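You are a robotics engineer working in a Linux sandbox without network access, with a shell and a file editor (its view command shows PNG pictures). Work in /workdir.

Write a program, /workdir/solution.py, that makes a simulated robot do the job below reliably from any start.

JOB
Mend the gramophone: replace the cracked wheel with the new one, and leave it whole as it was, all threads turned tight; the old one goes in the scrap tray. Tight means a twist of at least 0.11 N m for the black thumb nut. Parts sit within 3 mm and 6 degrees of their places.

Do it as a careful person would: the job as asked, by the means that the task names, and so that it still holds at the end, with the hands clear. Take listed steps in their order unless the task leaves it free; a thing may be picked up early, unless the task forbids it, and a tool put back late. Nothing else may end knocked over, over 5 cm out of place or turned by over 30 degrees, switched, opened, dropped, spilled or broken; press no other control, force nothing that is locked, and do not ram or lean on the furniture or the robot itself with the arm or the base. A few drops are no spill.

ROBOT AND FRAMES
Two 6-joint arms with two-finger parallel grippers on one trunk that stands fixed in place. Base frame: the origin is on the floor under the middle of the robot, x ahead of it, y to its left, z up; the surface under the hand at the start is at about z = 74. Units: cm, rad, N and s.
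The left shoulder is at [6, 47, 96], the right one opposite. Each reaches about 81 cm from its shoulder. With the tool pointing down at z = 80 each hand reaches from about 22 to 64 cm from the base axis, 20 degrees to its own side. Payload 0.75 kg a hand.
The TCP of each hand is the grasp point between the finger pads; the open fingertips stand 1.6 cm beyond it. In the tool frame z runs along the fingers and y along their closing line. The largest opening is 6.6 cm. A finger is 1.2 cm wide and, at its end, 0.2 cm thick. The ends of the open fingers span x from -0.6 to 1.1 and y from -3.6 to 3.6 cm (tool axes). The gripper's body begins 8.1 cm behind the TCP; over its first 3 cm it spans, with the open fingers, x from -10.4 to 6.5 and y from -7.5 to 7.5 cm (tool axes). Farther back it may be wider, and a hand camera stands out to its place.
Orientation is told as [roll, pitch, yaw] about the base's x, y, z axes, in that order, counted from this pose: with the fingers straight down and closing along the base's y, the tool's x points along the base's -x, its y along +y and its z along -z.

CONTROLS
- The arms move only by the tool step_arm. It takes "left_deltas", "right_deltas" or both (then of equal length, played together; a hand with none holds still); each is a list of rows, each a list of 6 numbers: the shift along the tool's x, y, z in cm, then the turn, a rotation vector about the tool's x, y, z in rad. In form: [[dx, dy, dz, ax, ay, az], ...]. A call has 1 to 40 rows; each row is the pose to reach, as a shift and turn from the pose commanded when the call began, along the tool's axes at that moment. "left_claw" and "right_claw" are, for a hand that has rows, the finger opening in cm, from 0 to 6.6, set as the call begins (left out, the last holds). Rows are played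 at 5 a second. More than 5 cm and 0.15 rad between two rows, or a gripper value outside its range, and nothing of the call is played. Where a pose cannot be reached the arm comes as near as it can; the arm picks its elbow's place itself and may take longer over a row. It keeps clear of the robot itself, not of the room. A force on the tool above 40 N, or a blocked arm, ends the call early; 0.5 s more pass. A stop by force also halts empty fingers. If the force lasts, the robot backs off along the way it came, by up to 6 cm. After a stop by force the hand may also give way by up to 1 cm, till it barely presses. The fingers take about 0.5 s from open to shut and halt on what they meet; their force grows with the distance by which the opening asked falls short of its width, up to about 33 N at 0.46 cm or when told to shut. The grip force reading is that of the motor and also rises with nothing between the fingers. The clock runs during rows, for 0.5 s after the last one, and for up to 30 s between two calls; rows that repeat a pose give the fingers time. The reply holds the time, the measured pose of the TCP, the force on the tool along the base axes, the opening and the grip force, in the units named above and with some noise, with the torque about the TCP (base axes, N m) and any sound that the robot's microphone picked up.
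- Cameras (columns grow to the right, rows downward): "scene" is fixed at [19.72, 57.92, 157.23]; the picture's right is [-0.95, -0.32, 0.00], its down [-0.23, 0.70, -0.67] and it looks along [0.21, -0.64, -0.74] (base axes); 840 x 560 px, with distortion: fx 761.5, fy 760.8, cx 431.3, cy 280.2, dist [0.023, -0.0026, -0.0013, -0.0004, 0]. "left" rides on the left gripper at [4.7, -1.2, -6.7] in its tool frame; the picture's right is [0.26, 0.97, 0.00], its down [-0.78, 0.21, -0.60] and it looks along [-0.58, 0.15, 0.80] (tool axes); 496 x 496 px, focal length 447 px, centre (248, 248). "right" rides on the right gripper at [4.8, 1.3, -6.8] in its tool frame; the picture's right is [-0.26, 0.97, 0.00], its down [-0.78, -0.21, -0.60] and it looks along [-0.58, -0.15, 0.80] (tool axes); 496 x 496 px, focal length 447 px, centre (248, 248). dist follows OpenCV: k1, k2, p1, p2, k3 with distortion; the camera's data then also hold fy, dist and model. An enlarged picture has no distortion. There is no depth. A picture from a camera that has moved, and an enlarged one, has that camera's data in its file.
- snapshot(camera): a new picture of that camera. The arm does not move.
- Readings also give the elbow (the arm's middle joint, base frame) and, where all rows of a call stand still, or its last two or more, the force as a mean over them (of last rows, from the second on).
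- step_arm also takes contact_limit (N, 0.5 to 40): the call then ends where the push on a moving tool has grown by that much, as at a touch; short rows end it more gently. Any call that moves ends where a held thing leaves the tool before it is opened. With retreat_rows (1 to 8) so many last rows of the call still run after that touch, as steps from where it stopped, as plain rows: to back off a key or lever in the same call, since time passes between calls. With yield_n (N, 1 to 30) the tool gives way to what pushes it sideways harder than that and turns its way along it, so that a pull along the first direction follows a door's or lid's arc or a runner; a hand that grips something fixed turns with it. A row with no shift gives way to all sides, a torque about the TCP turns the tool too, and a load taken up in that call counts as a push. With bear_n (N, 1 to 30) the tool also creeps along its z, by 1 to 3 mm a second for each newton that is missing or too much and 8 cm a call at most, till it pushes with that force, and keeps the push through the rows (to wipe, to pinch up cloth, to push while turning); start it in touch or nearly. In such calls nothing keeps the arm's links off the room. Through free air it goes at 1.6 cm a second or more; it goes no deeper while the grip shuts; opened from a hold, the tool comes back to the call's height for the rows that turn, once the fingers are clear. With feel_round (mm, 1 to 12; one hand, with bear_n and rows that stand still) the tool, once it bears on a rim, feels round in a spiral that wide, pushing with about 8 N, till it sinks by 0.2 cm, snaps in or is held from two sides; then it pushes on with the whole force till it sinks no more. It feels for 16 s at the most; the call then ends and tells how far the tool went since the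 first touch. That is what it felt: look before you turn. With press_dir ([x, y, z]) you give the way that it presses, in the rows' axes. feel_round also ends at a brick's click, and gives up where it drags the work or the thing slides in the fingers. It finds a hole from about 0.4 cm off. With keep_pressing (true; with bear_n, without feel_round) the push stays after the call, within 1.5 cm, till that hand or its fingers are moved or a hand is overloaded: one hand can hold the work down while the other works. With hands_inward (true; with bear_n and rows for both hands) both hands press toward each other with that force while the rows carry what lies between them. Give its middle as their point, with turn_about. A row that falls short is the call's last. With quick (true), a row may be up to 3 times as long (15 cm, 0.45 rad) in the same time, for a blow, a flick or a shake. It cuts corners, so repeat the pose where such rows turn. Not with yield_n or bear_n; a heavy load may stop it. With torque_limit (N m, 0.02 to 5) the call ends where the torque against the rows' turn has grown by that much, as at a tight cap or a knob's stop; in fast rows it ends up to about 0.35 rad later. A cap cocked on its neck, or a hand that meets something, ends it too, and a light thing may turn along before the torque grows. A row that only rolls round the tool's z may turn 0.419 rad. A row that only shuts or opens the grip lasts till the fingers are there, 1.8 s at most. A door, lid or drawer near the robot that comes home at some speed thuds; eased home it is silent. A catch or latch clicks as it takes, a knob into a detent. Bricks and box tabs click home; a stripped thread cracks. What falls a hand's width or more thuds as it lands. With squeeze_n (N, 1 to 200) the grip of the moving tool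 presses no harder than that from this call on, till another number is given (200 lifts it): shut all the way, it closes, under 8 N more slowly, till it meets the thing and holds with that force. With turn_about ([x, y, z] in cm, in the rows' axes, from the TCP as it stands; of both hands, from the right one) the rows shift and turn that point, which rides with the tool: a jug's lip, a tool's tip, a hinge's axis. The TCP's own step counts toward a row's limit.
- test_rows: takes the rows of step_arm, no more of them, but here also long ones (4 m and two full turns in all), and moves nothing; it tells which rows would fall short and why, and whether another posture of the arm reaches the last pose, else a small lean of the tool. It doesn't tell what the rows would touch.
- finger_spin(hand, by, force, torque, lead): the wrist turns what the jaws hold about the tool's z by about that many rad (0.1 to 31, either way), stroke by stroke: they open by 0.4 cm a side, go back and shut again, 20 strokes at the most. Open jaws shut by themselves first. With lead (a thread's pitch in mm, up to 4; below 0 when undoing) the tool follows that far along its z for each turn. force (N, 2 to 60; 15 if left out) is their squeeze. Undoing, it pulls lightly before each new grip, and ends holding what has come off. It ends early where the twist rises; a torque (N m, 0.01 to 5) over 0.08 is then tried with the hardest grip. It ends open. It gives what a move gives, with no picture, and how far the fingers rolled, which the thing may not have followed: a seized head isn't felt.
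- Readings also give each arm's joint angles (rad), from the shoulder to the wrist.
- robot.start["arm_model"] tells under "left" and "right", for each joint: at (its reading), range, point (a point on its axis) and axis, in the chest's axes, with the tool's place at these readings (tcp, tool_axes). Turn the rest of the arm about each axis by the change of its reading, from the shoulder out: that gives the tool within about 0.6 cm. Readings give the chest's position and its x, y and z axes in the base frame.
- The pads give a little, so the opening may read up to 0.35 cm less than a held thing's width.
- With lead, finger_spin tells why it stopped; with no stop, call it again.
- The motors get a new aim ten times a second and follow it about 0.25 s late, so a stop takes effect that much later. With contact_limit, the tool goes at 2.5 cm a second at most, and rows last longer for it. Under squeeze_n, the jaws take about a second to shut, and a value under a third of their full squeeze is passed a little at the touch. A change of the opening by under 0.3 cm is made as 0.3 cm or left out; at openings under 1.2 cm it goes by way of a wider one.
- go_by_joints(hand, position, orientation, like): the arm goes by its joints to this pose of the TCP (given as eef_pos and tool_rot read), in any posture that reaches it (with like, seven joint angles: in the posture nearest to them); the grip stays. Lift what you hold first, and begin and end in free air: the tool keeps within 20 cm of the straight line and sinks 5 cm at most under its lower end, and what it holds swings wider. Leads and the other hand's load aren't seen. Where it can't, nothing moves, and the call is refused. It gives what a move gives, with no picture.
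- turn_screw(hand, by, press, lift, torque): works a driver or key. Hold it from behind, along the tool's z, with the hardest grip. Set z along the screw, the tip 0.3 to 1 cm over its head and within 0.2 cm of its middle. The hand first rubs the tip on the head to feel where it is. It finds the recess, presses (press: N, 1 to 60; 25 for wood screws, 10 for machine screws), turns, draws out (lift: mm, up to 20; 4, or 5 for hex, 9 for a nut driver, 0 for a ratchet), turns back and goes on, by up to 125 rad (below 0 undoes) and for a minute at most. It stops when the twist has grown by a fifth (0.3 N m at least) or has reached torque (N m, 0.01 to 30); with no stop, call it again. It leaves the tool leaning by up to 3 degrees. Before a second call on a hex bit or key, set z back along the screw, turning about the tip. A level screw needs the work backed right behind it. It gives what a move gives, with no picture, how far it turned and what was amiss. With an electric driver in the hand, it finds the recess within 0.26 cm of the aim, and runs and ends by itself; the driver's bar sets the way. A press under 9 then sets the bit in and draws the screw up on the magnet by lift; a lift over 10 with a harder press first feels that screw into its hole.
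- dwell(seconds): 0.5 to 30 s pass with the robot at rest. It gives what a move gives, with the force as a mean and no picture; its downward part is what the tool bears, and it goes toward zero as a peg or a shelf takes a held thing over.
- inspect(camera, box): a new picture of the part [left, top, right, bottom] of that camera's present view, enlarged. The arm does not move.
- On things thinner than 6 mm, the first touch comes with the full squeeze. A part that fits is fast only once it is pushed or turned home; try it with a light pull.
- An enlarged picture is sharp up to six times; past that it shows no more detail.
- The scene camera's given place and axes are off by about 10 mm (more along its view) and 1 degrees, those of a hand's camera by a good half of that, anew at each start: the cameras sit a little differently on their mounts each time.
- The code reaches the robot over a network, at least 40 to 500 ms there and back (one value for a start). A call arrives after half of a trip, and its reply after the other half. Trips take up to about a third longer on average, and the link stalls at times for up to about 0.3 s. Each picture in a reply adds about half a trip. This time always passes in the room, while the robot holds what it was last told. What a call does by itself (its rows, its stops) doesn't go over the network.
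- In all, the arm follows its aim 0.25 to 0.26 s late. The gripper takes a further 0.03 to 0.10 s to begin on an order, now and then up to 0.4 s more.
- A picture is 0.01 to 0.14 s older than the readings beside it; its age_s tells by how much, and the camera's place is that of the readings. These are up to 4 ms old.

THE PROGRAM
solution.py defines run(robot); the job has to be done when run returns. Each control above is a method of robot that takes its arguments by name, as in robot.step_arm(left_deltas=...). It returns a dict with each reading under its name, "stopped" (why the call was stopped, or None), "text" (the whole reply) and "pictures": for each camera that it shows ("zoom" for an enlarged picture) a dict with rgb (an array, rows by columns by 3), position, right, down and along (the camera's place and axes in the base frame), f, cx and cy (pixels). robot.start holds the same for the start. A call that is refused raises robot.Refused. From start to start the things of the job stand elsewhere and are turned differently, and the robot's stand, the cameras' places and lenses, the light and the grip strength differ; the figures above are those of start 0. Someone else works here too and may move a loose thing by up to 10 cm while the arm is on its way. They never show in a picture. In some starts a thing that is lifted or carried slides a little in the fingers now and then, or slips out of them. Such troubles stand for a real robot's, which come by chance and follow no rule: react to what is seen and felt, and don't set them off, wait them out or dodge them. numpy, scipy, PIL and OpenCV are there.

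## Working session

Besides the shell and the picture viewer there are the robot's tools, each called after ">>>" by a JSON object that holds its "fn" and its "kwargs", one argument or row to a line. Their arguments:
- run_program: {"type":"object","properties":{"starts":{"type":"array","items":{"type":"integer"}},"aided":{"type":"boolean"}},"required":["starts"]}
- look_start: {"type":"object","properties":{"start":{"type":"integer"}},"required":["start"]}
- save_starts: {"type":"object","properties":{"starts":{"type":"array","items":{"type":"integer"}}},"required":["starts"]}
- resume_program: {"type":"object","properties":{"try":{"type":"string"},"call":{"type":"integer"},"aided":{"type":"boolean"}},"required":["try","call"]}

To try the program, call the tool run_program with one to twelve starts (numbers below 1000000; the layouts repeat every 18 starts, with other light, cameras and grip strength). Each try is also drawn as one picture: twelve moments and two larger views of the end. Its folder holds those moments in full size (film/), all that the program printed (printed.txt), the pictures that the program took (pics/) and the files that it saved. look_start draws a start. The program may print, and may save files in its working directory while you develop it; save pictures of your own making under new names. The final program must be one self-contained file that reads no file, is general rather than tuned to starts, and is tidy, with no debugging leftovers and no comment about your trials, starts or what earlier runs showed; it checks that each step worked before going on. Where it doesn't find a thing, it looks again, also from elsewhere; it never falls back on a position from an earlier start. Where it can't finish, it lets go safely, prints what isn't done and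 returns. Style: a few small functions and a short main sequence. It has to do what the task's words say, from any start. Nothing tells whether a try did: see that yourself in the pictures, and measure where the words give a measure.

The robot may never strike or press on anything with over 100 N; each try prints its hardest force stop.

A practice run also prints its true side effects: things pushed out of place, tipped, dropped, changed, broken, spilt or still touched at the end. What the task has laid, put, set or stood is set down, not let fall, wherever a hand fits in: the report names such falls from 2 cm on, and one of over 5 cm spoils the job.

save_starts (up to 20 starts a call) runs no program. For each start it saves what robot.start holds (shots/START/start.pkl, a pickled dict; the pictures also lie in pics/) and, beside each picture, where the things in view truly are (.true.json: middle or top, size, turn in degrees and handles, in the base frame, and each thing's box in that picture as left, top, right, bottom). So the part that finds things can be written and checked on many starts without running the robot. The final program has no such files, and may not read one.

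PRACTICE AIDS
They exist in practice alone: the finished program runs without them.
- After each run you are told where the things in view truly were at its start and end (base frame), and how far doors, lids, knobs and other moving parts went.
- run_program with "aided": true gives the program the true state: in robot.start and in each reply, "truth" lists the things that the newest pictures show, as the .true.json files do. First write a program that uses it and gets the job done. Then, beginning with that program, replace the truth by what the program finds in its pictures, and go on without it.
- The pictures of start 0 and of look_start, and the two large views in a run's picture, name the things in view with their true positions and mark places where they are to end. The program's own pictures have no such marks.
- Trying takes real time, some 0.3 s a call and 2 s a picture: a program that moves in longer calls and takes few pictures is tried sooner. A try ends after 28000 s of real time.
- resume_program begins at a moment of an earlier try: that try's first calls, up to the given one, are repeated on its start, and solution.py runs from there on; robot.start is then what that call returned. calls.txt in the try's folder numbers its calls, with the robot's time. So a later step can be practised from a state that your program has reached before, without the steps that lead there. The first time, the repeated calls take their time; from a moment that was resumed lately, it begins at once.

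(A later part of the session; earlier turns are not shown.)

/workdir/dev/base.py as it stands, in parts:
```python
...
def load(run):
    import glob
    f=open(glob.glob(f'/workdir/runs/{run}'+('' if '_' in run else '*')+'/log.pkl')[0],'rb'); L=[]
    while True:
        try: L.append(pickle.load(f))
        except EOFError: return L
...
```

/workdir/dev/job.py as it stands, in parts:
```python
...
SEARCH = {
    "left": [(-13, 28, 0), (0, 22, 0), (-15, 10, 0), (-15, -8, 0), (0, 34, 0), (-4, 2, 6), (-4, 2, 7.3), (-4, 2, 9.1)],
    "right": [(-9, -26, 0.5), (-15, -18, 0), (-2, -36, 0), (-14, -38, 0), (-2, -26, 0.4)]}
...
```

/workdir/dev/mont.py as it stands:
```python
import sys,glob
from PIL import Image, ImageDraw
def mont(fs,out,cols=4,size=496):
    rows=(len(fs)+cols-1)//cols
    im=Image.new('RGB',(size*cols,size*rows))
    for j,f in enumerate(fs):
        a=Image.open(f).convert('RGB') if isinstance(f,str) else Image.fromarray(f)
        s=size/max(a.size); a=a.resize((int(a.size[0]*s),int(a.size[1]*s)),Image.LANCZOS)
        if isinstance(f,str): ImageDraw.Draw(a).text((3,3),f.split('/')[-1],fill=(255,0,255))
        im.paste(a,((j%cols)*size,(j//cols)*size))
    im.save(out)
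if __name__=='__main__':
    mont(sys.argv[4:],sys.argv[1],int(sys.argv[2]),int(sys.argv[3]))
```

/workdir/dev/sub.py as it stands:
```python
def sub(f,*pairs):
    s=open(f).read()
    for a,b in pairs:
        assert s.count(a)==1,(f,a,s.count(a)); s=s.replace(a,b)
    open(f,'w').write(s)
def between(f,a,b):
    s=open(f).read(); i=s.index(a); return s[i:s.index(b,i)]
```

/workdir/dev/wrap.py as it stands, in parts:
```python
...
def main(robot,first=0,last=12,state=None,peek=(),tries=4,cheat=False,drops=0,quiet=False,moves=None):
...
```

>>> {"fn": "run_program", "kwargs": {
  "starts": [1008,1012],
  "aided": true
}}

```text
start 1008: the program ran to its end; ended at 966 s after 415 calls; force stops 0; side effects: none; picture: runs/041_start1008/film.png
truly, at the start (base frame, cm): new wheel middle [31.9, -6.3, 75.2], turned -52.0 degrees; gramophone platter middle [43.5, 15.5, 82.6], turned -90.0 degrees; brass spacer middle [43.5, 15.5, 85.2], turned -90.0 degrees; black thumb nut middle [43.5, 15.5, 86.7], turned -90.0 degrees; scrap tray inside top [50.1, -11.4, 74.4], turned -95.0 degrees; red portable gramophone middle [43.5, 13.0, 80.4], turned -90.0 degrees; spares board middle [33.9, -12.7, 74.4], turned -105.0 degrees; scrap tray middle [50.1, -11.4, 75.5], turned -95.0 degrees; gramophone leaflet middle [71.3, 12.3, 87.3], turned -89.0 degrees
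truly, at the end (base frame, cm): gramophone platter middle [43.4, 15.5, 82.6], turned -90.0 degrees; brass spacer middle [43.4, 15.5, 85.2], turned -92.0 degrees; black thumb nut middle [43.5, 15.5, 86.7], turned -109.0 degrees; cracked wheel middle [50.0, -10.8, 74.9], turned -38.0 degrees; scrap tray inside top [50.3, -11.3, 74.4], turned -94.0 degrees; spares board middle [33.9, -12.8, 74.4], turned -105.0 degrees; red portable gramophone middle [43.5, 13.0, 80.4], turned -90.0 degrees; scrap tray middle [50.3, -11.3, 75.5], turned -94.0 degrees; gramophone leaflet middle [71.3, 12.3, 87.3], turned -89.0 degrees; props drawer middle [41.6, -61.0, 67.2], slid to 0.0 (shut 0.0, open 32.8)
truly, parts that move: props drawer slides from 0 (shut) to 328 (open) mm: 0 at the start, 0 to 0 on the way, 0 at the end
410 The thumb nut is tight: the wrist reads 0.5 N m.
end 415 964.9

start 1012: the program ran to its end; ended at 895 s after 417 calls; force stops 0; side effects: none; picture: runs/041_start1012/film.png
truly, at the start (base frame, cm): new wheel middle [30.1, -9.1, 75.4], turned -179.0 degrees; gramophone platter middle [43.5, 15.5, 82.6], turned -90.0 degrees; brass spacer middle [43.5, 15.5, 85.2], turned -90.0 degrees; black thumb nut middle [43.5, 15.5, 86.7], turned -90.0 degrees; scrap tray inside top [47.6, -17.1, 74.4], turned -108.0 degrees; spares board middle [34.5, -12.0, 74.4], turned -90.0 degrees; red portable gramophone middle [43.5, 13.0, 80.4], turned -90.0 degrees; scrap tray middle [47.6, -17.1, 75.5], turned -108.0 degrees; gramophone leaflet middle [72.1, 17.8, 87.3], turned -87.0 degrees; red top cross middle [63.9, 25.5, 138.9], turned -90.0 degrees
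truly, at the end (base frame, cm): gramophone platter middle [43.5, 15.6, 82.6], turned -90.0 degrees; brass spacer middle [43.4, 15.6, 85.2], turned -91.0 degrees; black thumb nut middle [43.5, 15.6, 86.7], turned -92.0 degrees; cracked wheel middle [47.4, -17.1, 74.9], turned -38.0 degrees; scrap tray inside top [47.7, -17.1, 74.4], turned -108.0 degrees; spares board middle [34.5, -12.0, 74.4], turned -90.0 degrees; red portable gramophone middle [43.5, 13.1, 80.4], turned -90.0 degrees; scrap tray middle [47.7, -17.1, 75.5], turned -108.0 degrees; gramophone leaflet middle [72.1, 17.8, 87.3], turned -87.0 degrees; small yellow t-shirt middle [51.0, 59.2, 77.0], its own corners (two of the hem, then the upper outer ends) [[45.6, 57.6, 74.1], [46.8, 63.8, 74.1], [49.2, 68.8, 74.1], [55.5, 57.4, 74.1]], the middle of its top edge [49.8, 64.3, 77.3], 21% lying open; props drawer middle [41.6, -61.0, 67.2], slid to 0.0 (shut 0.0, open 32.8); red top cross middle [63.9, 25.5, 138.9], turned -90.0 degrees
truly, parts that move: props drawer slides from 0 (shut) to 328 (open) mm: 0 at the start, 0 to 0 on the way, 0 at the end
412 The thumb nut is tight: the wrist reads 0.4 N m.
end 417 894.0
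```

```bash
cd /workdir; cat > solution.py <<'E'
import sys; sys.path.insert(0,'/workdir/dev')
import wrap
def run(robot):
    if robot.start['t']<300: wrap.main(robot,2,3,state='041_start1008',peek=('over',))
    else: wrap.main(robot,6,8,state='041_start1012',peek=('over',))
E
```

```text
(no output)
```

>>> {"fn": "resume_program", "kwargs": {
  "try": "038_start1008",
  "call": 112,
  "aided": true
}}

```text
start 1008: the program ran to its end; ended at 331 s after 48 calls; force stops 0; side effects: none; picture: runs/042_start1008/film.png
truly, at the start (base frame, cm): new wheel middle [31.9, -6.3, 75.2], turned -52.0 degrees; gramophone platter middle [43.5, 15.5, 82.6], turned -90.0 degrees; brass spacer middle [43.5, 15.5, 85.2], turned -90.0 degrees; black thumb nut middle [43.5, 15.5, 86.7], turned -90.0 degrees; scrap tray inside top [50.1, -11.4, 74.4], turned -95.0 degrees; red portable gramophone middle [43.5, 13.0, 80.4], turned -90.0 degrees; spares board middle [33.9, -12.7, 74.4], turned -105.0 degrees; scrap tray middle [50.1, -11.4, 75.5], turned -95.0 degrees; gramophone leaflet middle [71.3, 12.3, 87.3], turned -89.0 degrees
truly, at the end (base frame, cm): new wheel middle [31.9, -6.3, 75.2], turned -52.0 degrees; gramophone platter middle [45.4, 37.8, 76.0], turned -90.0 degrees; white retaining cap middle [39.7, 19.3, 81.9], turned -90.0 degrees; cracked wheel middle [39.7, 19.3, 80.8], turned -89.0 degrees; scrap tray inside top [50.1, -11.4, 74.4], turned -95.0 degrees; spares board middle [33.9, -12.7, 74.4], turned -105.0 degrees; red portable gramophone middle [43.5, 13.0, 80.4], turned -90.0 degrees; scrap tray middle [50.1, -11.4, 75.5], turned -95.0 degrees; gramophone leaflet middle [71.3, 12.3, 87.3], turned -89.0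 degrees
end 48 330.4
```

>>> {"fn": "resume_program", "kwargs": {
  "try": "038_start1012",
  "call": 205,
  "aided": true
}}

```text
start 1012: the program ran to its end; ended at 609 s after 106 calls; force stops 0; side effects: none; picture: runs/043_start1012/film.png
truly, at the start (base frame, cm): new wheel middle [30.1, -9.1, 75.4], turned -179.0 degrees; gramophone platter middle [43.5, 15.5, 82.6], turned -90.0 degrees; brass spacer middle [43.5, 15.5, 85.2], turned -90.0 degrees; black thumb nut middle [43.5, 15.5, 86.7], turned -90.0 degrees; scrap tray inside top [47.6, -17.1, 74.4], turned -108.0 degrees; spares board middle [34.5, -12.0, 74.4], turned -90.0 degrees; red portable gramophone middle [43.5, 13.0, 80.4], turned -90.0 degrees; scrap tray middle [47.6, -17.1, 75.5], turned -108.0 degrees; gramophone leaflet middle [72.1, 17.8, 87.3], turned -87.0 degrees; red top cross middle [63.9, 25.5, 138.9], turned -90.0 degrees
truly, at the end (base frame, cm): new wheel middle [39.7, 19.4, 80.8], turned 129.0 degrees; gramophone platter middle [45.2, 38.0, 76.0], turned -90.0 degrees; brass spacer middle [30.5, 40.0, 74.6], turned -92.0 degrees; white retaining cap middle [29.8, 33.7, 74.6], turned -38.0 degrees; black thumb nut middle [30.3, 46.3, 74.8], turned -91.0 degrees; cracked wheel middle [47.6, -16.9, 74.9], turned -52.0 degrees; scrap tray inside top [47.7, -17.1, 74.4], turned -108.0 degrees; spares board middle [34.5, -12.0, 74.4], turned -90.0 degrees; red portable gramophone middle [43.5, 13.0, 80.4], turned -90.0 degrees; scrap tray middle [47.7, -17.1, 75.5], turned -108.0 degrees; gramophone leaflet middle [72.1, 17.8, 87.3], turned -87.0 degrees; small yellow t-shirt middle [51.0, 59.2, 77.0], its own corners (two of the hem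, then the upper outer ends) [[45.6, 57.6, 74.1], [46.8, 63.8, 74.1], [49.2, 68.8, 74.1], [55.5, 57.4, 74.1]], the middle of its top edge [49.8, 64.3, 77.3], 21% lying open; props drawer middle [41.6, -61.0, 67.2], slid to 0.0 (shut 0.0, open 32.8); red top cross middle [63.9, 25.5, 138.9], turned -90.0 degrees
truly, parts that move: props drawer slides from 0 (shut) to 328 (open) mm: 0 at the start, 0 to 0 on the way, 0 at the end
end 106 607.9
```

```bash
cd /workdir; cut -c1-130 runs/042_*/trace.txt runs/043_*/trace.txt
```

```text
== 2 take the spacer off call 0 t 237.6
3 deck [-0.02  0.   -0.   -0.  ] [43.5 15.5 74. ]
3 find spacer [ 0.08 -0.14 10.25] err [ 3.28 -6.94  1.05] 0 0 -0.0
6 find spacer [-3.44  6.43 10.1 ] err [-0.24 -0.37  0.9 ] 0 0 0.77
9 find spacer [-1.46  7.67  6.5 ] err [ 1.74  0.87 -2.7 ] 0 0 0.46
12 find spacer [-2.43  7.15  7.8 ] err [ 0.77  0.35 -1.4 ] 0 0 0.66
15 find spacer [-3.21  6.69  9.3 ] err [-0.01 -0.11  0.1 ] 0 0 0.79
18 find spacer [-3.23  6.92  9.47] err [-0.03  0.12  0.27] 0 0 0.79
23 take spacer est [-0.01 -0.    0.  ] F[-1.9  0.6 -0.3] Tz0.05 w2.27  
28 down spacer est [-0.06  0.19 -0.35] F[-3.1  0.9 11.8] Tz-0.06 w2.25  
== 3 take the platter off call 30 t 292.9
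34 deck [-0.01  0.   -0.   -0.  ] [43.5 15.5 74. ]
34 find platter [ 0.14 -0.15  6.56] err [ 0.14 -0.05 -0.04] 0 0 0.81
39 take platter est [-0.    0.03  0.  ] F[-1.6  2.1  0. ] Tz0.0 w3.55  
46 down platter est [ 0.12 -0.07 -0.09] F[-3.3  0.9 11.4] Tz-0.02 w3.55  
== 6 put the cracked wheel in the scrap tray call 0 t 402.9
4 tray [-10.1  -28.    23.54] [  4.11 -32.93   0.4 ] F[-3.5 -4.1 -1.8] Tz0.01 w6.6  
7 tray [-11.28 -32.59  24.14] [  4.12 -32.89   0.4 ] F[ 1.1  0.1 -0.1] Tz-0.04 w6.6  
10 find cracked wheel [-17.73  -2.2    0.18] err [-0.03 -0.4   0.18] 3 0 0.72
13 find cracked wheel [-17.71  -2.25   0.18] err [-0.01 -0.45  0.18] 1 0 0.55
18 find cracked wheel [-17.96  -2.09   0.39] err [-0.26 -0.29  0.39] 4 0 0.71
21 find cracked wheel [-17.76  -2.13   0.07] err [-0.06 -0.33  0.07] 3 0 0.68
25 take cracked wheel est [-0.   -0.12  0.  ] F[ 0.3  0.3 -0.1] Tz0.02 w4.89  
30 down cracked wheel est [0.04 0.05 0.17] F[-2.8  6.4 10.2] Tz0.01 w4.89  
37 find cracked wheel [-15.04 -10.44   0.18] err [-0.04 -0.34  0.18] 4 0 0.69
40 find cracked wheel [-15.05 -10.44   0.05] err [-0.05 -0.34  0.05] 2 0 0.64
45 take cracked wheel est [-0.    0.04  0.  ] F[1.4 4.9 1.9] Tz0.07 w4.89  
50 down cracked wheel est [-0.09  0.16 -0.14] F[-0.8 -1.2  6.8] Tz-0.03 w4.89  
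56 tray [ -9.62 -28.03  23.77] [  4.14 -32.93   0.4 ] F[ 0.6  0.8 -0.5] Tz0.05 w6.57  
59 tray [-11.26 -32.95  24.48] [  4.2  -32.87   0.4 ] F[2.6 3.2 1.6] Tz-0.03 w6.57  
59 find cracked wheel [  4.39 -32.73  -0.02] err [ 0.29 -0.33 -0.42] 0 0 0.84
== 7 fetch the new wheel call 59 t 504.7
62 find new wheel [-13.35 -25.01   0.91] err [ 0.05 -0.41  0.01] 2 0 0.89
65 find new wheel [-13.42 -24.96   0.92] err [-0.02 -0.36  0.02] 1 0 0.86
69 take new wheel est [-0.    0.13  0.  ] F[-0.4 -1.2  0.1] Tz0.01 w4.86  
76 down new wheel est [0.14 0.24 0.07] F[-1.9 -4.8  9.7] Tz0.02 w4.86  
== 8 fit the new wheel call 80 t 542.9
83 deck [-0.01 -0.02 -0.    0.  ] [43.5 15.5 74. ]
83 find new wheel [-3.75  3.76  5.95] err [11.25 13.56  5.95] 0 0 0.0
86 find new wheel [-15.09 -10.06   0.2 ] err [-0.09 -0.26  0.2 ] 0 0 0.9
89 find new wheel [-15.05 -10.1    0.16] err [-0.05 -0.3   0.16] 0 0 0.87
92 take new wheel est [0.   0.07 0.  ] F[-1.   2.2 -0.5] Tz0.05 w4.86  
96 over new wheel est [-0.02  0.1   2.11] true [-0.07  0.2   2.1 ] 1 F[ 1.6 -2.1 -0.4] Tz0.0 w4.86  
98 probe new wheel est [ 0.01 -0.06  1.18] 0.67 F[ 2.  -0.4 -4.3] Tz-0.03 w4.86  
99 probe new wheel est [ 0.02 -0.09  0.49] 1.36 F[ 1.5 -0.9 -4.4] Tz-0.02 w4.86  
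100 probe new wheel est [ 0.08 -0.07  0.07] 1.78 F[ 3.8 -5.5 -0.9] Tz0.04 w4.86  
106 deck [ 0.   -0.02 -0.   -0.  ] [43.5 15.5 74. ]
106 find new wheel [-3.74  4.07  6.64] err [0.06 0.17 0.34] 0 0 0.88
```

```bash
cd /workdir/dev; python - <<'E'
from sub import *
sub('job.py',('(-4, 2, 6), (-4, 2, 7.3), (-4, 2, 9.1)','(-4, 2, 9.1), (-4, 2, 7.3), (-4, 2, 6)'))
E
cat > ../solution.py <<'E'
import sys; sys.path.insert(0,'/workdir/dev')
import wrap
def run(robot):
    wrap.main(robot,peek=('over',),moves={})
E
```

```text
(no output)
```

>>> {"fn": "run_program", "kwargs": {
  "starts": [1021,1022,1023,1024,1025,1026,1027,1028,1030,1031,1033,1036],
  "aided": true
}}

```text
start 1021: the program ran to its end; ended at 936 s after 437 calls; force stops 0; side effects: none; picture: runs/044_start1021/film.png
truly, at the start (base frame, cm): new wheel middle [33.3, -8.3, 75.4], turned -21.0 degrees; gramophone platter middle [43.5, 20.5, 82.6], turned -90.0 degrees; brass spacer middle [43.5, 20.5, 85.2], turned -90.0 degrees; black thumb nut middle [43.5, 20.5, 86.7], turned -90.0 degrees; scrap tray inside top [50.7, -4.8, 74.4], turned -81.0 degrees; spares board middle [37.2, -10.3, 74.4], turned -85.0 degrees; red portable gramophone middle [43.5, 18.0, 80.4], turned -90.0 degrees; scrap tray middle [50.7, -4.8, 75.5], turned -81.0 degrees; gramophone leaflet middle [71.1, 23.5, 87.3], turned -88.0 degrees
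truly, at the end (base frame, cm): gramophone platter middle [43.4, 20.6, 82.6], turned -89.0 degrees; brass spacer middle [43.4, 20.6, 85.2], turned -70.0 degrees; black thumb nut middle [43.4, 20.6, 86.7], turned -107.0 degrees; cracked wheel middle [50.9, -4.8, 74.9], turned -37.0 degrees; scrap tray inside top [50.8, -4.8, 74.4], turned -81.0 degrees; spares board middle [37.2, -10.3, 74.4], turned -85.0 degrees; red portable gramophone middle [43.4, 18.1, 80.4], turned -90.0 degrees; gramophone leaflet middle [71.1, 23.5, 87.3], turned -88.0 degrees; scrap tray middle [50.8, -4.8, 75.5], turned -81.0 degrees; props drawer middle [41.6, -56.0, 67.2], slid to 0.0 (shut 0.0, open 32.8)
truly, parts that move: props drawer slides from 0 (shut) to 328 (open) mm: 0 at the start, 0 to 0 on the way, 0 at the end
432 The thumb nut is tight: the wrist reads 0.51 N m.
end 437 935.4

start 1022: the program ran to its end; ended at 932 s after 499 calls; force stops 1, the hardest at 40 N; side effects: none; picture: runs/044_start1022/film.png
truly, at the start (base frame, cm): new wheel middle [35.1, -18.0, 75.4], turned 151.0 degrees; gramophone platter middle [48.5, 10.5, 82.6], turned -90.0 degrees; brass spacer middle [48.5, 10.5, 85.2], turned -90.0 degrees; black thumb nut middle [48.5, 10.5, 86.7], turned -90.0 degrees; scrap tray inside top [53.6, -14.2, 74.4], turned -80.0 degrees; spares board middle [39.2, -15.3, 74.4], turned -89.0 degrees; scrap tray middle [53.6, -14.2, 75.5], turned -80.0 degrees; light tent light switch middle [44.4, -54.0, 84.3], turned to -10.0 degrees (shut -10.0, open 10.0); red portable gramophone middle [48.5, 8.0, 80.4], turned -90.0 degrees
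truly, at the end (base frame, cm): gramophone platter middle [48.6, 10.5, 82.6], turned -91.0 degrees; brass spacer middle [48.6, 10.5, 85.2], turned -37.0 degrees; black thumb nut middle [48.6, 10.5, 86.7], turned 114.0 degrees; cracked wheel middle [53.9, -14.0, 74.9], turned -38.0 degrees; scrap tray inside top [53.9, -14.1, 74.4], turned -81.0 degrees; spares board middle [39.2, -15.3, 74.4], turned -89.0 degrees; red portable gramophone middle [48.6, 8.0, 80.4], turned -90.0 degrees; scrap tray middle [53.9, -14.1, 75.5], turned -81.0 degrees; gramophone leaflet middle [76.9, 12.9, 87.3], turned -83.0 degrees; props drawer middle [46.6, -66.0, 67.2], slid to 0.0 (shut 0.0, open 32.8)
truly, parts that move: light tent light switch turns from -10 (shut) to 10 (open) degrees: -10 at the start, -10 to -10 on the way, -10 at the end; props drawer slides from 0 (shut) to 328 (open) mm: 0 at the start, 0 to 0 on the way, 0 at the end
494 The thumb nut is tight: the wrist reads 0.47 N m.
end 499 931.6

start 1023: the program ran to its end; ended at 1015 s after 468 calls; force stops 0; side effects: none; picture: runs/044_start1023/film.png
truly, at the start (base frame, cm): new wheel middle [30.5, -14.7, 75.4], turned 98.0 degrees; gramophone platter middle [43.5, 10.5, 82.6], turned -90.0 degrees; brass spacer middle [43.5, 10.5, 85.2], turned -90.0 degrees; black thumb nut middle [43.5, 10.5, 86.7], turned -90.0 degrees; scrap tray inside top [50.6, -19.0, 74.4], turned -100.0 degrees; red portable gramophone middle [43.5, 8.0, 80.4], turned -90.0 degrees; spares board middle [32.6, -15.7, 74.4], turned -100.0 degrees; scrap tray middle [50.6, -19.0, 75.5], turned -100.0 degrees
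truly, at the end (base frame, cm): gramophone platter middle [43.5, 10.6, 82.6], turned -90.0 degrees; brass spacer middle [43.5, 10.6, 85.2], turned -126.0 degrees; black thumb nut middle [43.5, 10.6, 86.7], turned -119.0 degrees; cracked wheel middle [50.7, -19.3, 74.9], turned -38.0 degrees; scrap tray inside top [50.7, -18.9, 74.4], turned -100.0 degrees; spares board middle [32.6, -15.6, 74.4], turned -100.0 degrees; red portable gramophone middle [43.5, 8.1, 80.4], turned -90.0 degrees; gramophone leaflet middle [67.3, 14.0, 87.3], turned -93.0 degrees; scrap tray middle [50.7, -18.9, 75.5], turned -100.0 degrees; small yellow t-shirt middle [51.0, 54.2, 77.0], its own corners (two of the hem, then the upper outer ends) [[45.6, 52.6, 74.1], [46.8, 58.8, 74.1], [49.2, 63.8, 74.1], [55.5, 52.4, 74.1]], the middle of its top edge [49.8, 59.3, 77.3], 21% lying open; props drawer middle [41.6, -66.0, 67.2], slid to 0.0 (shut 0.0, open 32.8); red top cross middle [63.9, 20.5, 138.9], turned -90.0 degrees
truly, parts that move: props drawer slides from 0 (shut) to 328 (open) mm: 0 at the start, 0 to 0 on the way, 0 at the end
391 Trouble: the thread did not take
463 The thumb nut is tight: the wrist reads 0.54 N m.
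end 468 1014.0

start 1024: the program ran to its end; ended at 893 s after 465 calls; force stops 0; side effects: none; picture: runs/044_start1024/film.png
truly, at the start (base frame, cm): new wheel middle [39.8, -11.2, 75.2], turned 129.0 degrees; gramophone platter middle [48.5, 10.5, 82.6], turned -90.0 degrees; brass spacer middle [48.5, 10.5, 85.2], turned -90.0 degrees; black thumb nut middle [48.5, 10.5, 86.7], turned -90.0 degrees; scrap tray inside top [53.9, -15.8, 74.4], turned -98.0 degrees; spares board middle [37.8, -16.6, 74.4], turned -97.0 degrees; red portable gramophone middle [48.5, 8.0, 80.4], turned -90.0 degrees; scrap tray middle [53.9, -15.8, 75.5], turned -98.0 degrees
truly, at the end (base frame, cm): gramophone platter middle [48.5, 10.5, 82.6], turned -90.0 degrees; brass spacer middle [48.5, 10.6, 85.2], turned -90.0 degrees; black thumb nut middle [48.5, 10.6, 86.7], turned -97.0 degrees; cracked wheel middle [53.9, -16.0, 74.9], turned -36.0 degrees; scrap tray inside top [54.0, -15.7, 74.4], turned -98.0 degrees; spares board middle [37.7, -16.6, 74.4], turned -97.0 degrees; red portable gramophone middle [48.5, 8.1, 80.4], turned -90.0 degrees; scrap tray middle [54.0, -15.7, 75.5], turned -98.0 degrees; small yellow t-shirt middle [56.0, 54.2, 77.0], its own corners (two of the hem, then the upper outer ends) [[50.6, 52.6, 74.1], [51.8, 58.8, 74.1], [54.2, 63.8, 74.1], [60.5, 52.4, 74.1]], the middle of its top edge [54.8, 59.3, 77.3], 21% lying open; gramophone leaflet middle [74.0, -2.6, 87.3], turned -85.0 degrees; props drawer middle [46.6, -66.0, 67.2], slid to 0.0 (shut 0.0, open 32.8)
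truly, parts that move: props drawer slides from 0 (shut) to 328 (open) mm: 0 at the start, 0 to 0 on the way, 0 at the end
460 The thumb nut is tight: the wrist reads 0.43 N m.
end 465 893.0

start 1025: the program ran to its end; ended at 918 s after 459 calls; force stops 0; side effects: none; picture: runs/044_start1025/film.png
truly, at the start (base frame, cm): new wheel middle [35.4, -12.0, 75.4], turned 173.0 degrees; gramophone platter middle [48.5, 20.5, 82.6], turned -90.0 degrees; brass spacer middle [48.5, 20.5, 85.2], turned -90.0 degrees; black thumb nut middle [48.5, 20.5, 86.7], turned -90.0 degrees; scrap tray inside top [55.0, -12.9, 74.4], turned -121.0 degrees; spares board middle [36.1, -7.1, 74.4], turned -82.0 degrees; scrap tray middle [55.0, -12.9, 75.5], turned -121.0 degrees; red portable gramophone middle [48.5, 18.0, 80.4], turned -90.0 degrees
truly, at the end (base frame, cm): gramophone platter middle [48.2, 20.6, 82.6], turned -89.0 degrees; brass spacer middle [48.2, 20.7, 85.2], turned -90.0 degrees; black thumb nut middle [48.2, 20.7, 86.7], turned -105.0 degrees; cracked wheel middle [55.2, -12.7, 74.9], turned -35.0 degrees; scrap tray inside top [55.1, -12.8, 74.4], turned -121.0 degrees; spares board middle [36.1, -7.2, 74.4], turned -82.0 degrees; red portable gramophone middle [48.2, 18.2, 80.4], turned -89.0 degrees; scrap tray middle [55.1, -12.8, 75.5], turned -121.0 degrees; gramophone leaflet middle [77.2, 12.2, 87.3], turned -95.0 degrees; props drawer middle [46.6, -56.0, 67.2], slid to 0.0 (shut 0.0, open 32.8)
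truly, parts that move: props drawer slides from 0 (shut) to 328 (open) mm: 0 at the start, 0 to 0 on the way, 0 at the end
454 The thumb nut is tight: the wrist reads 0.47 N m.
end 459 917.4

start 1026: the program ran to its end; ended at 900 s after 434 calls; force stops 0; side effects: none; picture: runs/044_start1026/film.png
truly, at the start (base frame, cm): new wheel middle [31.9, -6.3, 75.2], turned -52.0 degrees; gramophone platter middle [43.5, 15.5, 82.6], turned -90.0 degrees; brass spacer middle [43.5, 15.5, 85.2], turned -90.0 degrees; black thumb nut middle [43.5, 15.5, 86.7], turned -90.0 degrees; scrap tray inside top [50.1, -11.4, 74.4], turned -95.0 degrees; red portable gramophone middle [43.5, 13.0, 80.4], turned -90.0 degrees; spares board middle [33.9, -12.7, 74.4], turned -105.0 degrees; scrap tray middle [50.1, -11.4, 75.5], turned -95.0 degrees; gramophone leaflet middle [71.2, 12.4, 87.3], turned -89.0 degrees
truly, at the end (base frame, cm): gramophone platter middle [43.5, 15.5, 82.6], turned -90.0 degrees; brass spacer middle [43.5, 15.5, 85.2], turned -82.0 degrees; black thumb nut middle [43.5, 15.5, 86.7], turned -62.0 degrees; cracked wheel middle [50.5, -11.5, 74.9], turned -38.0 degrees; scrap tray inside top [50.3, -11.3, 74.4], turned -95.0 degrees; spares board middle [33.9, -12.8, 74.4], turned -105.0 degrees; red portable gramophone middle [43.5, 13.0, 80.4], turned -90.0 degrees; scrap tray middle [50.3, -11.3, 75.5], turned -95.0 degrees; gramophone leaflet middle [71.2, 12.4, 87.3], turned -89.0 degrees; small yellow t-shirt middle [51.0, 59.2, 77.0], its own corners (two of the hem, then the upper outer ends) [[45.6, 57.6, 74.1], [46.8, 63.8, 74.1], [49.2, 68.8, 74.1], [55.5, 57.4, 74.1]], the middle of its top edge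 [49.8, 64.3, 77.3], 21% lying open; props drawer middle [41.6, -61.0, 67.2], slid to 0.0 (shut 0.0, open 32.8)
truly, parts that move: props drawer slides from 0 (shut) to 328 (open) mm: 0 at the start, 0 to 0 on the way, 0 at the end
429 The thumb nut is tight: the wrist reads 0.47 N m.
end 434 899.9

start 1027: the program ran to its end; ended at 1076 s after 491 calls; force stops 0; side effects: none; picture: runs/044_start1027/film.png
truly, at the start (base frame, cm): new wheel middle [33.8, -15.9, 75.4], turned -28.0 degrees; gramophone platter middle [43.5, 10.5, 82.6], turned -90.0 degrees; brass spacer middle [43.5, 10.5, 85.2], turned -90.0 degrees; black thumb nut middle [43.5, 10.5, 86.7], turned -90.0 degrees; scrap tray inside top [50.0, -15.8, 74.4], turned -70.0 degrees; red portable gramophone middle [43.5, 8.0, 80.4], turned -90.0 degrees; spares board middle [30.7, -19.8, 74.4], turned -98.0 degrees; scrap tray middle [50.0, -15.8, 75.5], turned -70.0 degrees; gramophone leaflet middle [70.6, 6.3, 87.3], turned -94.0 degrees
truly, at the end (base frame, cm): gramophone platter middle [43.4, 10.6, 82.6], turned -91.0 degrees; brass spacer middle [43.4, 10.6, 85.2], turned -101.0 degrees; black thumb nut middle [43.4, 10.6, 86.7], turned -100.0 degrees; cracked wheel middle [49.9, -15.8, 74.9], turned -39.0 degrees; scrap tray inside top [50.2, -15.7, 74.4], turned -70.0 degrees; spares board middle [30.7, -19.9, 74.4], turned -98.0 degrees; red portable gramophone middle [43.4, 8.1, 80.4], turned -90.0 degrees; scrap tray middle [50.2, -15.7, 75.5], turned -70.0 degrees; gramophone leaflet middle [70.6, 6.3, 87.3], turned -94.0 degrees; small yellow t-shirt middle [51.0, 54.2, 77.0], its own corners (two of the hem, then the upper outer ends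) [[45.6, 52.6, 74.1], [46.9, 58.8, 74.1], [49.2, 63.7, 74.1], [55.5, 52.4, 74.1]], the middle of its top edge [49.8, 59.3, 77.3], 21% lying open; props drawer middle [41.6, -66.0, 67.2], slid to 0.0 (shut 0.0, open 32.8)
truly, parts that move: props drawer slides from 0 (shut) to 328 (open) mm: 0 at the start, 0 to 0 on the way, 0 at the end
486 The thumb nut is tight: the wrist reads 0.37 N m.
end 491 1075.8

start 1028: the program ran to its end; ended at 855 s after 437 calls; force stops 0; side effects: none; picture: runs/044_start1028/film.png
truly, at the start (base frame, cm): new wheel middle [44.0, -13.0, 75.3], turned -162.0 degrees; gramophone platter middle [48.5, 15.5, 82.6], turned -90.0 degrees; brass spacer middle [48.5, 15.5, 85.2], turned -90.0 degrees; black thumb nut middle [48.5, 15.5, 86.7], turned -90.0 degrees; scrap tray inside top [54.7, -15.1, 74.4], turned -89.0 degrees; spares board middle [39.6, -10.9, 74.4], turned -105.0 degrees; red portable gramophone middle [48.5, 13.0, 80.4], turned -90.0 degrees; scrap tray middle [54.7, -15.1, 75.5], turned -89.0 degrees
truly, at the end (base frame, cm): gramophone platter middle [48.4, 15.6, 82.6], turned -90.0 degrees; brass spacer middle [48.4, 15.6, 85.2], turned -92.0 degrees; black thumb nut middle [48.4, 15.6, 86.7], turned -104.0 degrees; cracked wheel middle [54.8, -15.0, 74.9], turned -39.0 degrees; scrap tray inside top [54.9, -15.0, 74.4], turned -89.0 degrees; spares board middle [39.6, -10.9, 74.4], turned -105.0 degrees; red portable gramophone middle [48.4, 13.1, 80.4], turned -90.0 degrees; scrap tray middle [54.9, -15.0, 75.5], turned -89.0 degrees; gramophone leaflet middle [76.1, 15.2, 87.3], turned -100.0 degrees; props drawer middle [46.6, -61.0, 67.2], slid to 0.0 (shut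 0.0, open 32.8)
truly, parts that move: props drawer slides from 0 (shut) to 328 (open) mm: 0 at the start, 0 to 0 on the way, 0 at the end
432 The thumb nut is tight: the wrist reads 0.46 N m.
end 437 854.8

start 1030: the program ran to its end; ended at 433 s after 259 calls; force stops 0; side effects: none; picture: runs/044_start1030/film.png
truly, at the start (base frame, cm): new wheel middle [30.1, -9.1, 75.4], turned -179.0 degrees; gramophone platter middle [43.5, 15.5, 82.6], turned -90.0 degrees; brass spacer middle [43.5, 15.5, 85.2], turned -90.0 degrees; black thumb nut middle [43.5, 15.5, 86.7], turned -90.0 degrees; scrap tray inside top [47.6, -17.2, 74.4], turned -108.0 degrees; spares board middle [34.5, -12.0, 74.4], turned -90.0 degrees; small yellow t-shirt middle [51.0, 59.2, 77.0], its own corners (two of the hem, then the upper outer ends) [[45.6, 57.6, 74.1], [46.9, 63.8, 74.1], [49.2, 68.7, 74.1], [55.5, 57.4, 74.1]], the middle of its top edge [49.8, 64.3, 77.3], 21% lying open; scrap tray middle [47.6, -17.2, 75.5], turned -108.0 degrees; red portable gramophone middle [43.5, 13.0, 80.4], turned -90.0 degrees
truly, at the end (base frame, cm): new wheel middle [30.1, -9.1, 75.4], turned -179.0 degrees; gramophone platter middle [51.7, 34.9, 78.7], turned -90.0 degrees; brass spacer middle [25.9, 34.5, 74.6], turned -91.0 degrees; white retaining cap middle [39.7, 19.3, 81.9], turned -90.0 degrees; cracked wheel middle [39.7, 19.3, 80.8], turned -90.0 degrees; scrap tray inside top [47.6, -17.2, 74.4], turned -108.0 degrees; spares board middle [34.5, -12.0, 74.4], turned -90.0 degrees; scrap tray middle [47.6, -17.2, 75.5], turned -108.0 degrees; red portable gramophone middle [43.5, 13.0, 80.4], turned -90.0 degrees; props drawer middle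 [41.6, -61.0, 67.2], slid to 0.0 (shut 0.0, open 32.8); gramophone leaflet middle [72.1, 17.8, 87.3], turned -87.0 degrees
truly, parts that move: props drawer slides from 0 (shut) to 328 (open) mm: 0 at the start, 0 to 0 on the way, 0 at the end
122 Trouble: the platter slipped out of the fingers
169 Trouble: the platter is not to be seen
213 Trouble: the platter is not to be seen
257 Trouble: the platter is not to be seen
FAILED take the platter off
end 259 432.8

start 1031: the program ran to its end; ended at 948 s after 463 calls; force stops 0; side effects: none; picture: runs/044_start1031/film.png
truly, at the start (base frame, cm): new wheel middle [32.7, -21.0, 75.2], turned 50.0 degrees; gramophone platter middle [43.5, 10.5, 82.6], turned -90.0 degrees; brass spacer middle [43.5, 10.5, 85.2], turned -90.0 degrees; black thumb nut middle [43.5, 10.5, 86.7], turned -90.0 degrees; scrap tray inside top [47.0, -18.6, 74.4], turned -84.0 degrees; spares board middle [34.3, -14.8, 74.4], turned -84.0 degrees; red portable gramophone middle [43.5, 8.0, 80.4], turned -90.0 degrees; scrap tray middle [47.0, -18.6, 75.5], turned -84.0 degrees; gramophone leaflet middle [70.4, 15.9, 87.3], turned -88.0 degrees
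truly, at the end (base frame, cm): gramophone platter middle [43.5, 10.5, 82.6], turned -90.0 degrees; brass spacer middle [43.5, 10.5, 85.2], turned -81.0 degrees; black thumb nut middle [43.5, 10.5, 86.7], turned -90.0 degrees; cracked wheel middle [47.1, -18.7, 74.9], turned -38.0 degrees; scrap tray inside top [47.1, -18.6, 74.4], turned -84.0 degrees; spares board middle [34.3, -14.8, 74.4], turned -84.0 degrees; red portable gramophone middle [43.5, 8.0, 80.4], turned -90.0 degrees; scrap tray middle [47.1, -18.6, 75.5], turned -84.0 degrees; gramophone leaflet middle [70.4, 15.9, 87.3], turned -88.0 degrees; props drawer middle [41.6, -66.0, 67.2], slid to 0.0 (shut 0.0, open 32.8)
truly, parts that move: props drawer slides from 0 (shut) to 328 (open) mm: 0 at the start, 0 to 0 on the way, 0 at the end
346 Trouble: the spacer slipped out of the fingers
458 The thumb nut is tight: the wrist reads 0.45 N m.
end 463 947.3

start 1033: the program ran to its end; ended at 1108 s after 510 calls; force stops 0; side effects: none; picture: runs/044_start1033/film.png
truly, at the start (base frame, cm): new wheel middle [43.4, -14.4, 75.4], turned -108.0 degrees; gramophone platter middle [53.5, 15.5, 82.6], turned -90.0 degrees; brass spacer middle [53.5, 15.5, 85.2], turned -90.0 degrees; black thumb nut middle [53.5, 15.5, 86.7], turned -90.0 degrees; scrap tray inside top [58.0, -13.4, 74.4], turned -88.0 degrees; spares board middle [44.1, -10.0, 74.4], turned -73.0 degrees; small yellow t-shirt middle [61.0, 59.2, 77.0], its own corners (two of the hem, then the upper outer ends) [[55.6, 57.6, 74.1], [56.8, 63.8, 74.1], [59.2, 68.8, 74.1], [65.5, 57.4, 74.1]], the middle of its top edge [59.8, 64.3, 77.3], 21% lying open; red portable gramophone middle [53.5,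 13.0, 80.4], turned -90.0 degrees; scrap tray middle [58.0, -13.4, 75.5], turned -88.0 degrees
truly, at the end (base frame, cm): gramophone platter middle [53.5, 15.6, 82.6], turned -90.0 degrees; brass spacer middle [53.5, 15.5, 85.2], turned -79.0 degrees; black thumb nut middle [53.5, 15.5, 86.7], turned -108.0 degrees; cracked wheel middle [58.0, -13.3, 74.9], turned -38.0 degrees; scrap tray inside top [58.0, -13.4, 74.4], turned -88.0 degrees; spares board middle [44.1, -10.0, 74.4], turned -73.0 degrees; red portable gramophone middle [53.5, 13.0, 80.4], turned -90.0 degrees; scrap tray middle [58.0, -13.4, 75.5], turned -88.0 degrees; gramophone leaflet middle [79.2, 18.7, 87.3], turned -98.0 degrees; small yellow t-shirt middle [61.0, 59.2, 77.0], its own corners (two of the hem, then the upper outer ends) [[55.6, 57.6, 74.1], [56.8, 63.8, 74.1], [59.2, 68.8, 74.1], [65.5, 57.4, 74.1]], the middle of its top edge [59.8, 64.3, 77.3], 21% lying open; props drawer middle [51.6, -61.0, 67.2], slid to 0.0 (shut 0.0, open 32.8); red top cross middle [73.9, 25.5, 138.9], turned -90.0 degrees
truly, parts that move: props drawer slides from 0 (shut) to 328 (open) mm: 0 at the start, 0 to 0 on the way, 0 at the end
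505 The thumb nut is tight: the wrist reads 0.63 N m.
end 510 1107.1

start 1036: the program ran to its end; ended at 942 s after 469 calls; force stops 0; side effects: none; picture: runs/044_start1036/film.png
truly, at the start (base frame, cm): new wheel middle [39.7, -23.0, 75.4], turned 73.0 degrees; gramophone platter middle [48.5, 10.5, 82.6], turned -90.0 degrees; brass spacer middle [48.5, 10.5, 85.2], turned -90.0 degrees; black thumb nut middle [48.5, 10.5, 86.7], turned -90.0 degrees; scrap tray inside top [53.4, -21.7, 74.4], turned -94.0 degrees; spares board middle [39.5, -18.4, 74.4], turned -116.0 degrees; scrap tray middle [53.4, -21.7, 75.5], turned -94.0 degrees; red portable gramophone middle [48.5, 8.0, 80.4], turned -90.0 degrees; small yellow t-shirt middle [56.0, 54.2, 77.0], its own corners (two of the hem, then the upper outer ends) [[50.6, 52.6, 74.1], [51.8, 58.8, 74.1], [54.2, 63.8, 74.1], [60.5, 52.4, 74.1]], the middle of its top edge [54.8, 59.3, 77.3], 21% lying open
truly, at the end (base frame, cm): gramophone platter middle [48.3, 10.7, 82.6], turned -90.0 degrees; brass spacer middle [48.3, 10.6, 85.2], turned 0.0 degrees; black thumb nut middle [48.4, 10.6, 86.7], turned -89.0 degrees; cracked wheel middle [53.5, -21.8, 74.9], turned -37.0 degrees; scrap tray inside top [53.6, -21.7, 74.4], turned -94.0 degrees; spares board middle [39.5, -18.4, 74.4], turned -116.0 degrees; light tent light switch middle [44.4, -54.0, 84.3], turned to -10.0 degrees (shut -10.0, open 10.0); red portable gramophone middle [48.4, 8.1, 80.4], turned -90.0 degrees; scrap tray middle [53.6, -21.7, 75.5], turned -94.0 degrees; gramophone leaflet middle [76.4, 12.9, 87.3], turned -81.0 degrees; small yellow t-shirt middle [56.0, 54.2, 77.0], its own corners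 (two of the hem, then the upper outer ends) [[50.6, 52.6, 74.1], [51.8, 58.8, 74.1], [54.2, 63.8, 74.1], [60.5, 52.4, 74.1]], the middle of its top edge [54.8, 59.3, 77.3], 21% lying open; props drawer middle [46.6, -66.0, 67.2], slid to 0.0 (shut 0.0, open 32.8)
truly, parts that move: light tent light switch turns from -10 (shut) to 10 (open) degrees: -10 at the start, -10 to -10 on the way, -10 at the end; props drawer slides from 0 (shut) to 328 (open) mm: 0 at the start, 0 to 0 on the way, 0 at the end
464 The thumb nut is tight: the wrist reads 0.45 N m.
end 469 941.5
```

```bash
cd /workdir; sed -n '/== 3/,$p' runs/044_start1030/trace.txt | cut -c1-130 | head -22; cd dev; python - <<'E'
from base import *
L=load('044_start1030')
for i in range(118,125):
    n,k,o=L[i]; print(i,n,o['t'],o.get('left_eef_pos'),o.get('left_width'),o.get('left_grasp_force'),o['stopped'],len(k.get('left_deltas',[])),[l for l in o['text'].splitlines() if 'heard' in l])
L=load('044_start1022')
for i,(n,k,o) in enumerate(L):
    if o.get('stopped') and 'torque' not in o['stopped']:
        for j in range(i-4,i+3):
            n,k,o=L[j]; print(j,n,o['t'],o.get('left_eef_pos'),o.get('left_force'),o.get('left_width'),o.get('right_eef_pos'),o.get('right_force'),o['stopped'])
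E
grep -B3 -A8 slipped ../runs/044_start1031/trace.txt | cut -c1-130; ls ../runs/044_start1030/film; python mont.py /tmp/m.png 3 420 $(ls ../runs/044_start1030/pics/*_left.png | sed -n '15,17p')
```

```text
== 3 take the platter off call 109 t 209.0
113 deck [ 0.03  0.   -0.    0.  ] [43.5 15.5 74. ]
113 find platter [ 0.08 -0.06  6.63] err [ 0.08 -0.06  0.03] 0 0 0.84
118 take platter est [-0.   -0.02 -0.  ] F[ 4.7 -3.1  2.7] Tz0.01 w3.56  
122 Trouble: the platter slipped out of the fingers
130 deck [-0.01 -0.02 -0.   -0.  ] [43.5 15.5 74. ]
130 find platter [0.26 0.26 7.3 ] err [ -7.94 -19.14   4.6 ] 0 20 0.14
133 find platter [ 9.39 20.41  0.36] err [ 1.19  1.01 -2.34] 0 20 0.3
136 find platter [10.48 19.95 -0.14] err [ 2.28  0.55 -2.84] 0 20 0.31
139 find platter [ 9.84 20.75  0.45] err [ 1.64  1.35 -2.25] 0 20 0.28
142 find platter [ 9.04 21.22  0.29] err [ 0.84  1.82 -2.41] 0 20 0.19
145 find platter [ 9.09 19.74  0.5 ] err [ 0.89  0.34 -2.2 ] 0 20 0.32
148 find platter [10.17 20.16  0.5 ] err [ 1.97  0.76 -2.2 ] 0 20 0.29
151 find platter [ 7.19 22.    0.5 ] err [-1.01  2.6  -2.2 ] 0 20 0.06
154 find platter [-3.03  0.72  9.6 ] err [-11.23 -18.68   6.9 ] 0 20 0.22
157 find platter [-5.07  3.49  7.8 ] err [-13.27 -15.91   5.1 ] 0 20 0.16
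160 find platter [-4.63  3.54  5.5 ] err [-12.83 -15.86   2.8 ] 0 20 0.25
163 find platter [-3.46 22.76 -0.31] err [-11.66   3.36  -3.01] 0 20 0.07
166 find platter [-3.    3.62 -0.21] err [-11.2  -15.78  -2.91] 0 20 0.14
169 find platter [-3.    2.34  0.5 ] err [-11.2  -17.06  -2.2 ] 0 20 0.08
169 Trouble: the platter is not to be seen
174 deck [-0.02  0.02 -0.    0.  ] [43.5 15.5 74. ]
118 step_arm 226.3 [43.85, 15.44, 84.86] 3.56 29.9 None 3 []
119 step_arm 228.5 [43.6, 15.58, 90.25] 3.56 29.8 None 8 []
120 step_arm 229.9 [43.6, 15.52, 92.54] 3.56 30.2 None 3 []
121 step_arm 232.4 [51.34, 34.45, 93.44] 3.56 29.9 None 9 []
122 step_arm 235.2 [51.9, 33.95, 82.79] 0.0 23.3 stopped in row 7 (left hand): the held thing left the tool; the commanded pose is now the measured one 7 []
123 step_arm 236.7 [51.88, 33.92, 82.81] 1.11 0.0 None 3 []
124 step_arm 238.1 [51.78, 33.99, 86.21] 1.11 0.1 None 4 []
436 step_arm 783.7 [48.85, 10.76, 88.0] [7.8, -7.3, -1.0] 2.67 [33.72, -32.79, 92.47] [2.8, 0.5, -0.3] None
437 step_arm 784.9 [48.79, 10.79, 88.63] [-4.2, 1.9, -1.1] 2.67 [33.71, -32.79, 92.47] [1.7, -0.1, -0.5] None
336 find spacer [-7.44 28.56 -0.36] err [ 0.26 -0.04 -0.36] 0 0 0.87
339 find spacer [-7.63 28.65 -0.06] err [ 0.07  0.05 -0.06] 0 0 0.87
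345 take spacer est [-0.    0.07 -0.  ] F[ 0.3 -0.5  0.5] Tz0.0 w2.27  
346 Trouble: the spacer slipped out of the fingers
353 deck [ 0.    0.01 -0.    0.  ] [43.5 10.5 74. ]
353 find spacer [ 0.08 -0.14 10.25] err [  7.78 -27.14  10.25] 0 0 -0.0
356 find spacer [-7.38 27.07 -0.46] err [ 0.32  0.07 -0.46] 0 0 0.86
359 find spacer [-6.96 26.38 -0.46] err [ 2.14  7.18 -0.46] 0 0 -0.0
363 find spacer [-2.3  40.   -0.17] err [ 6.8  20.8  -0.17] 0 0 0.31
366 find spacer [-2.24 42.55 -0.47] err [ 6.86 23.35 -0.47] 0 0 0.24
369 find spacer [-8.72 18.9  -0.5 ] err [ 0.38 -0.3  -0.5 ] 0 0 0.86
372 find spacer [-9.09 19.1  -0.05] err [ 0.01 -0.1  -0.05] 0 0 0.89
00_0s.png
01_25s.png
02_45s.png
03_70s.png
04_98s.png
05_119s.png
06_160s.png
07_190s.png
08_240s.png
09_297s.png
10_355s.png
11_433s.pngTraceback (most recent call last):
  File "<stdin>", line 9, in <module>
KeyError: 't'
```

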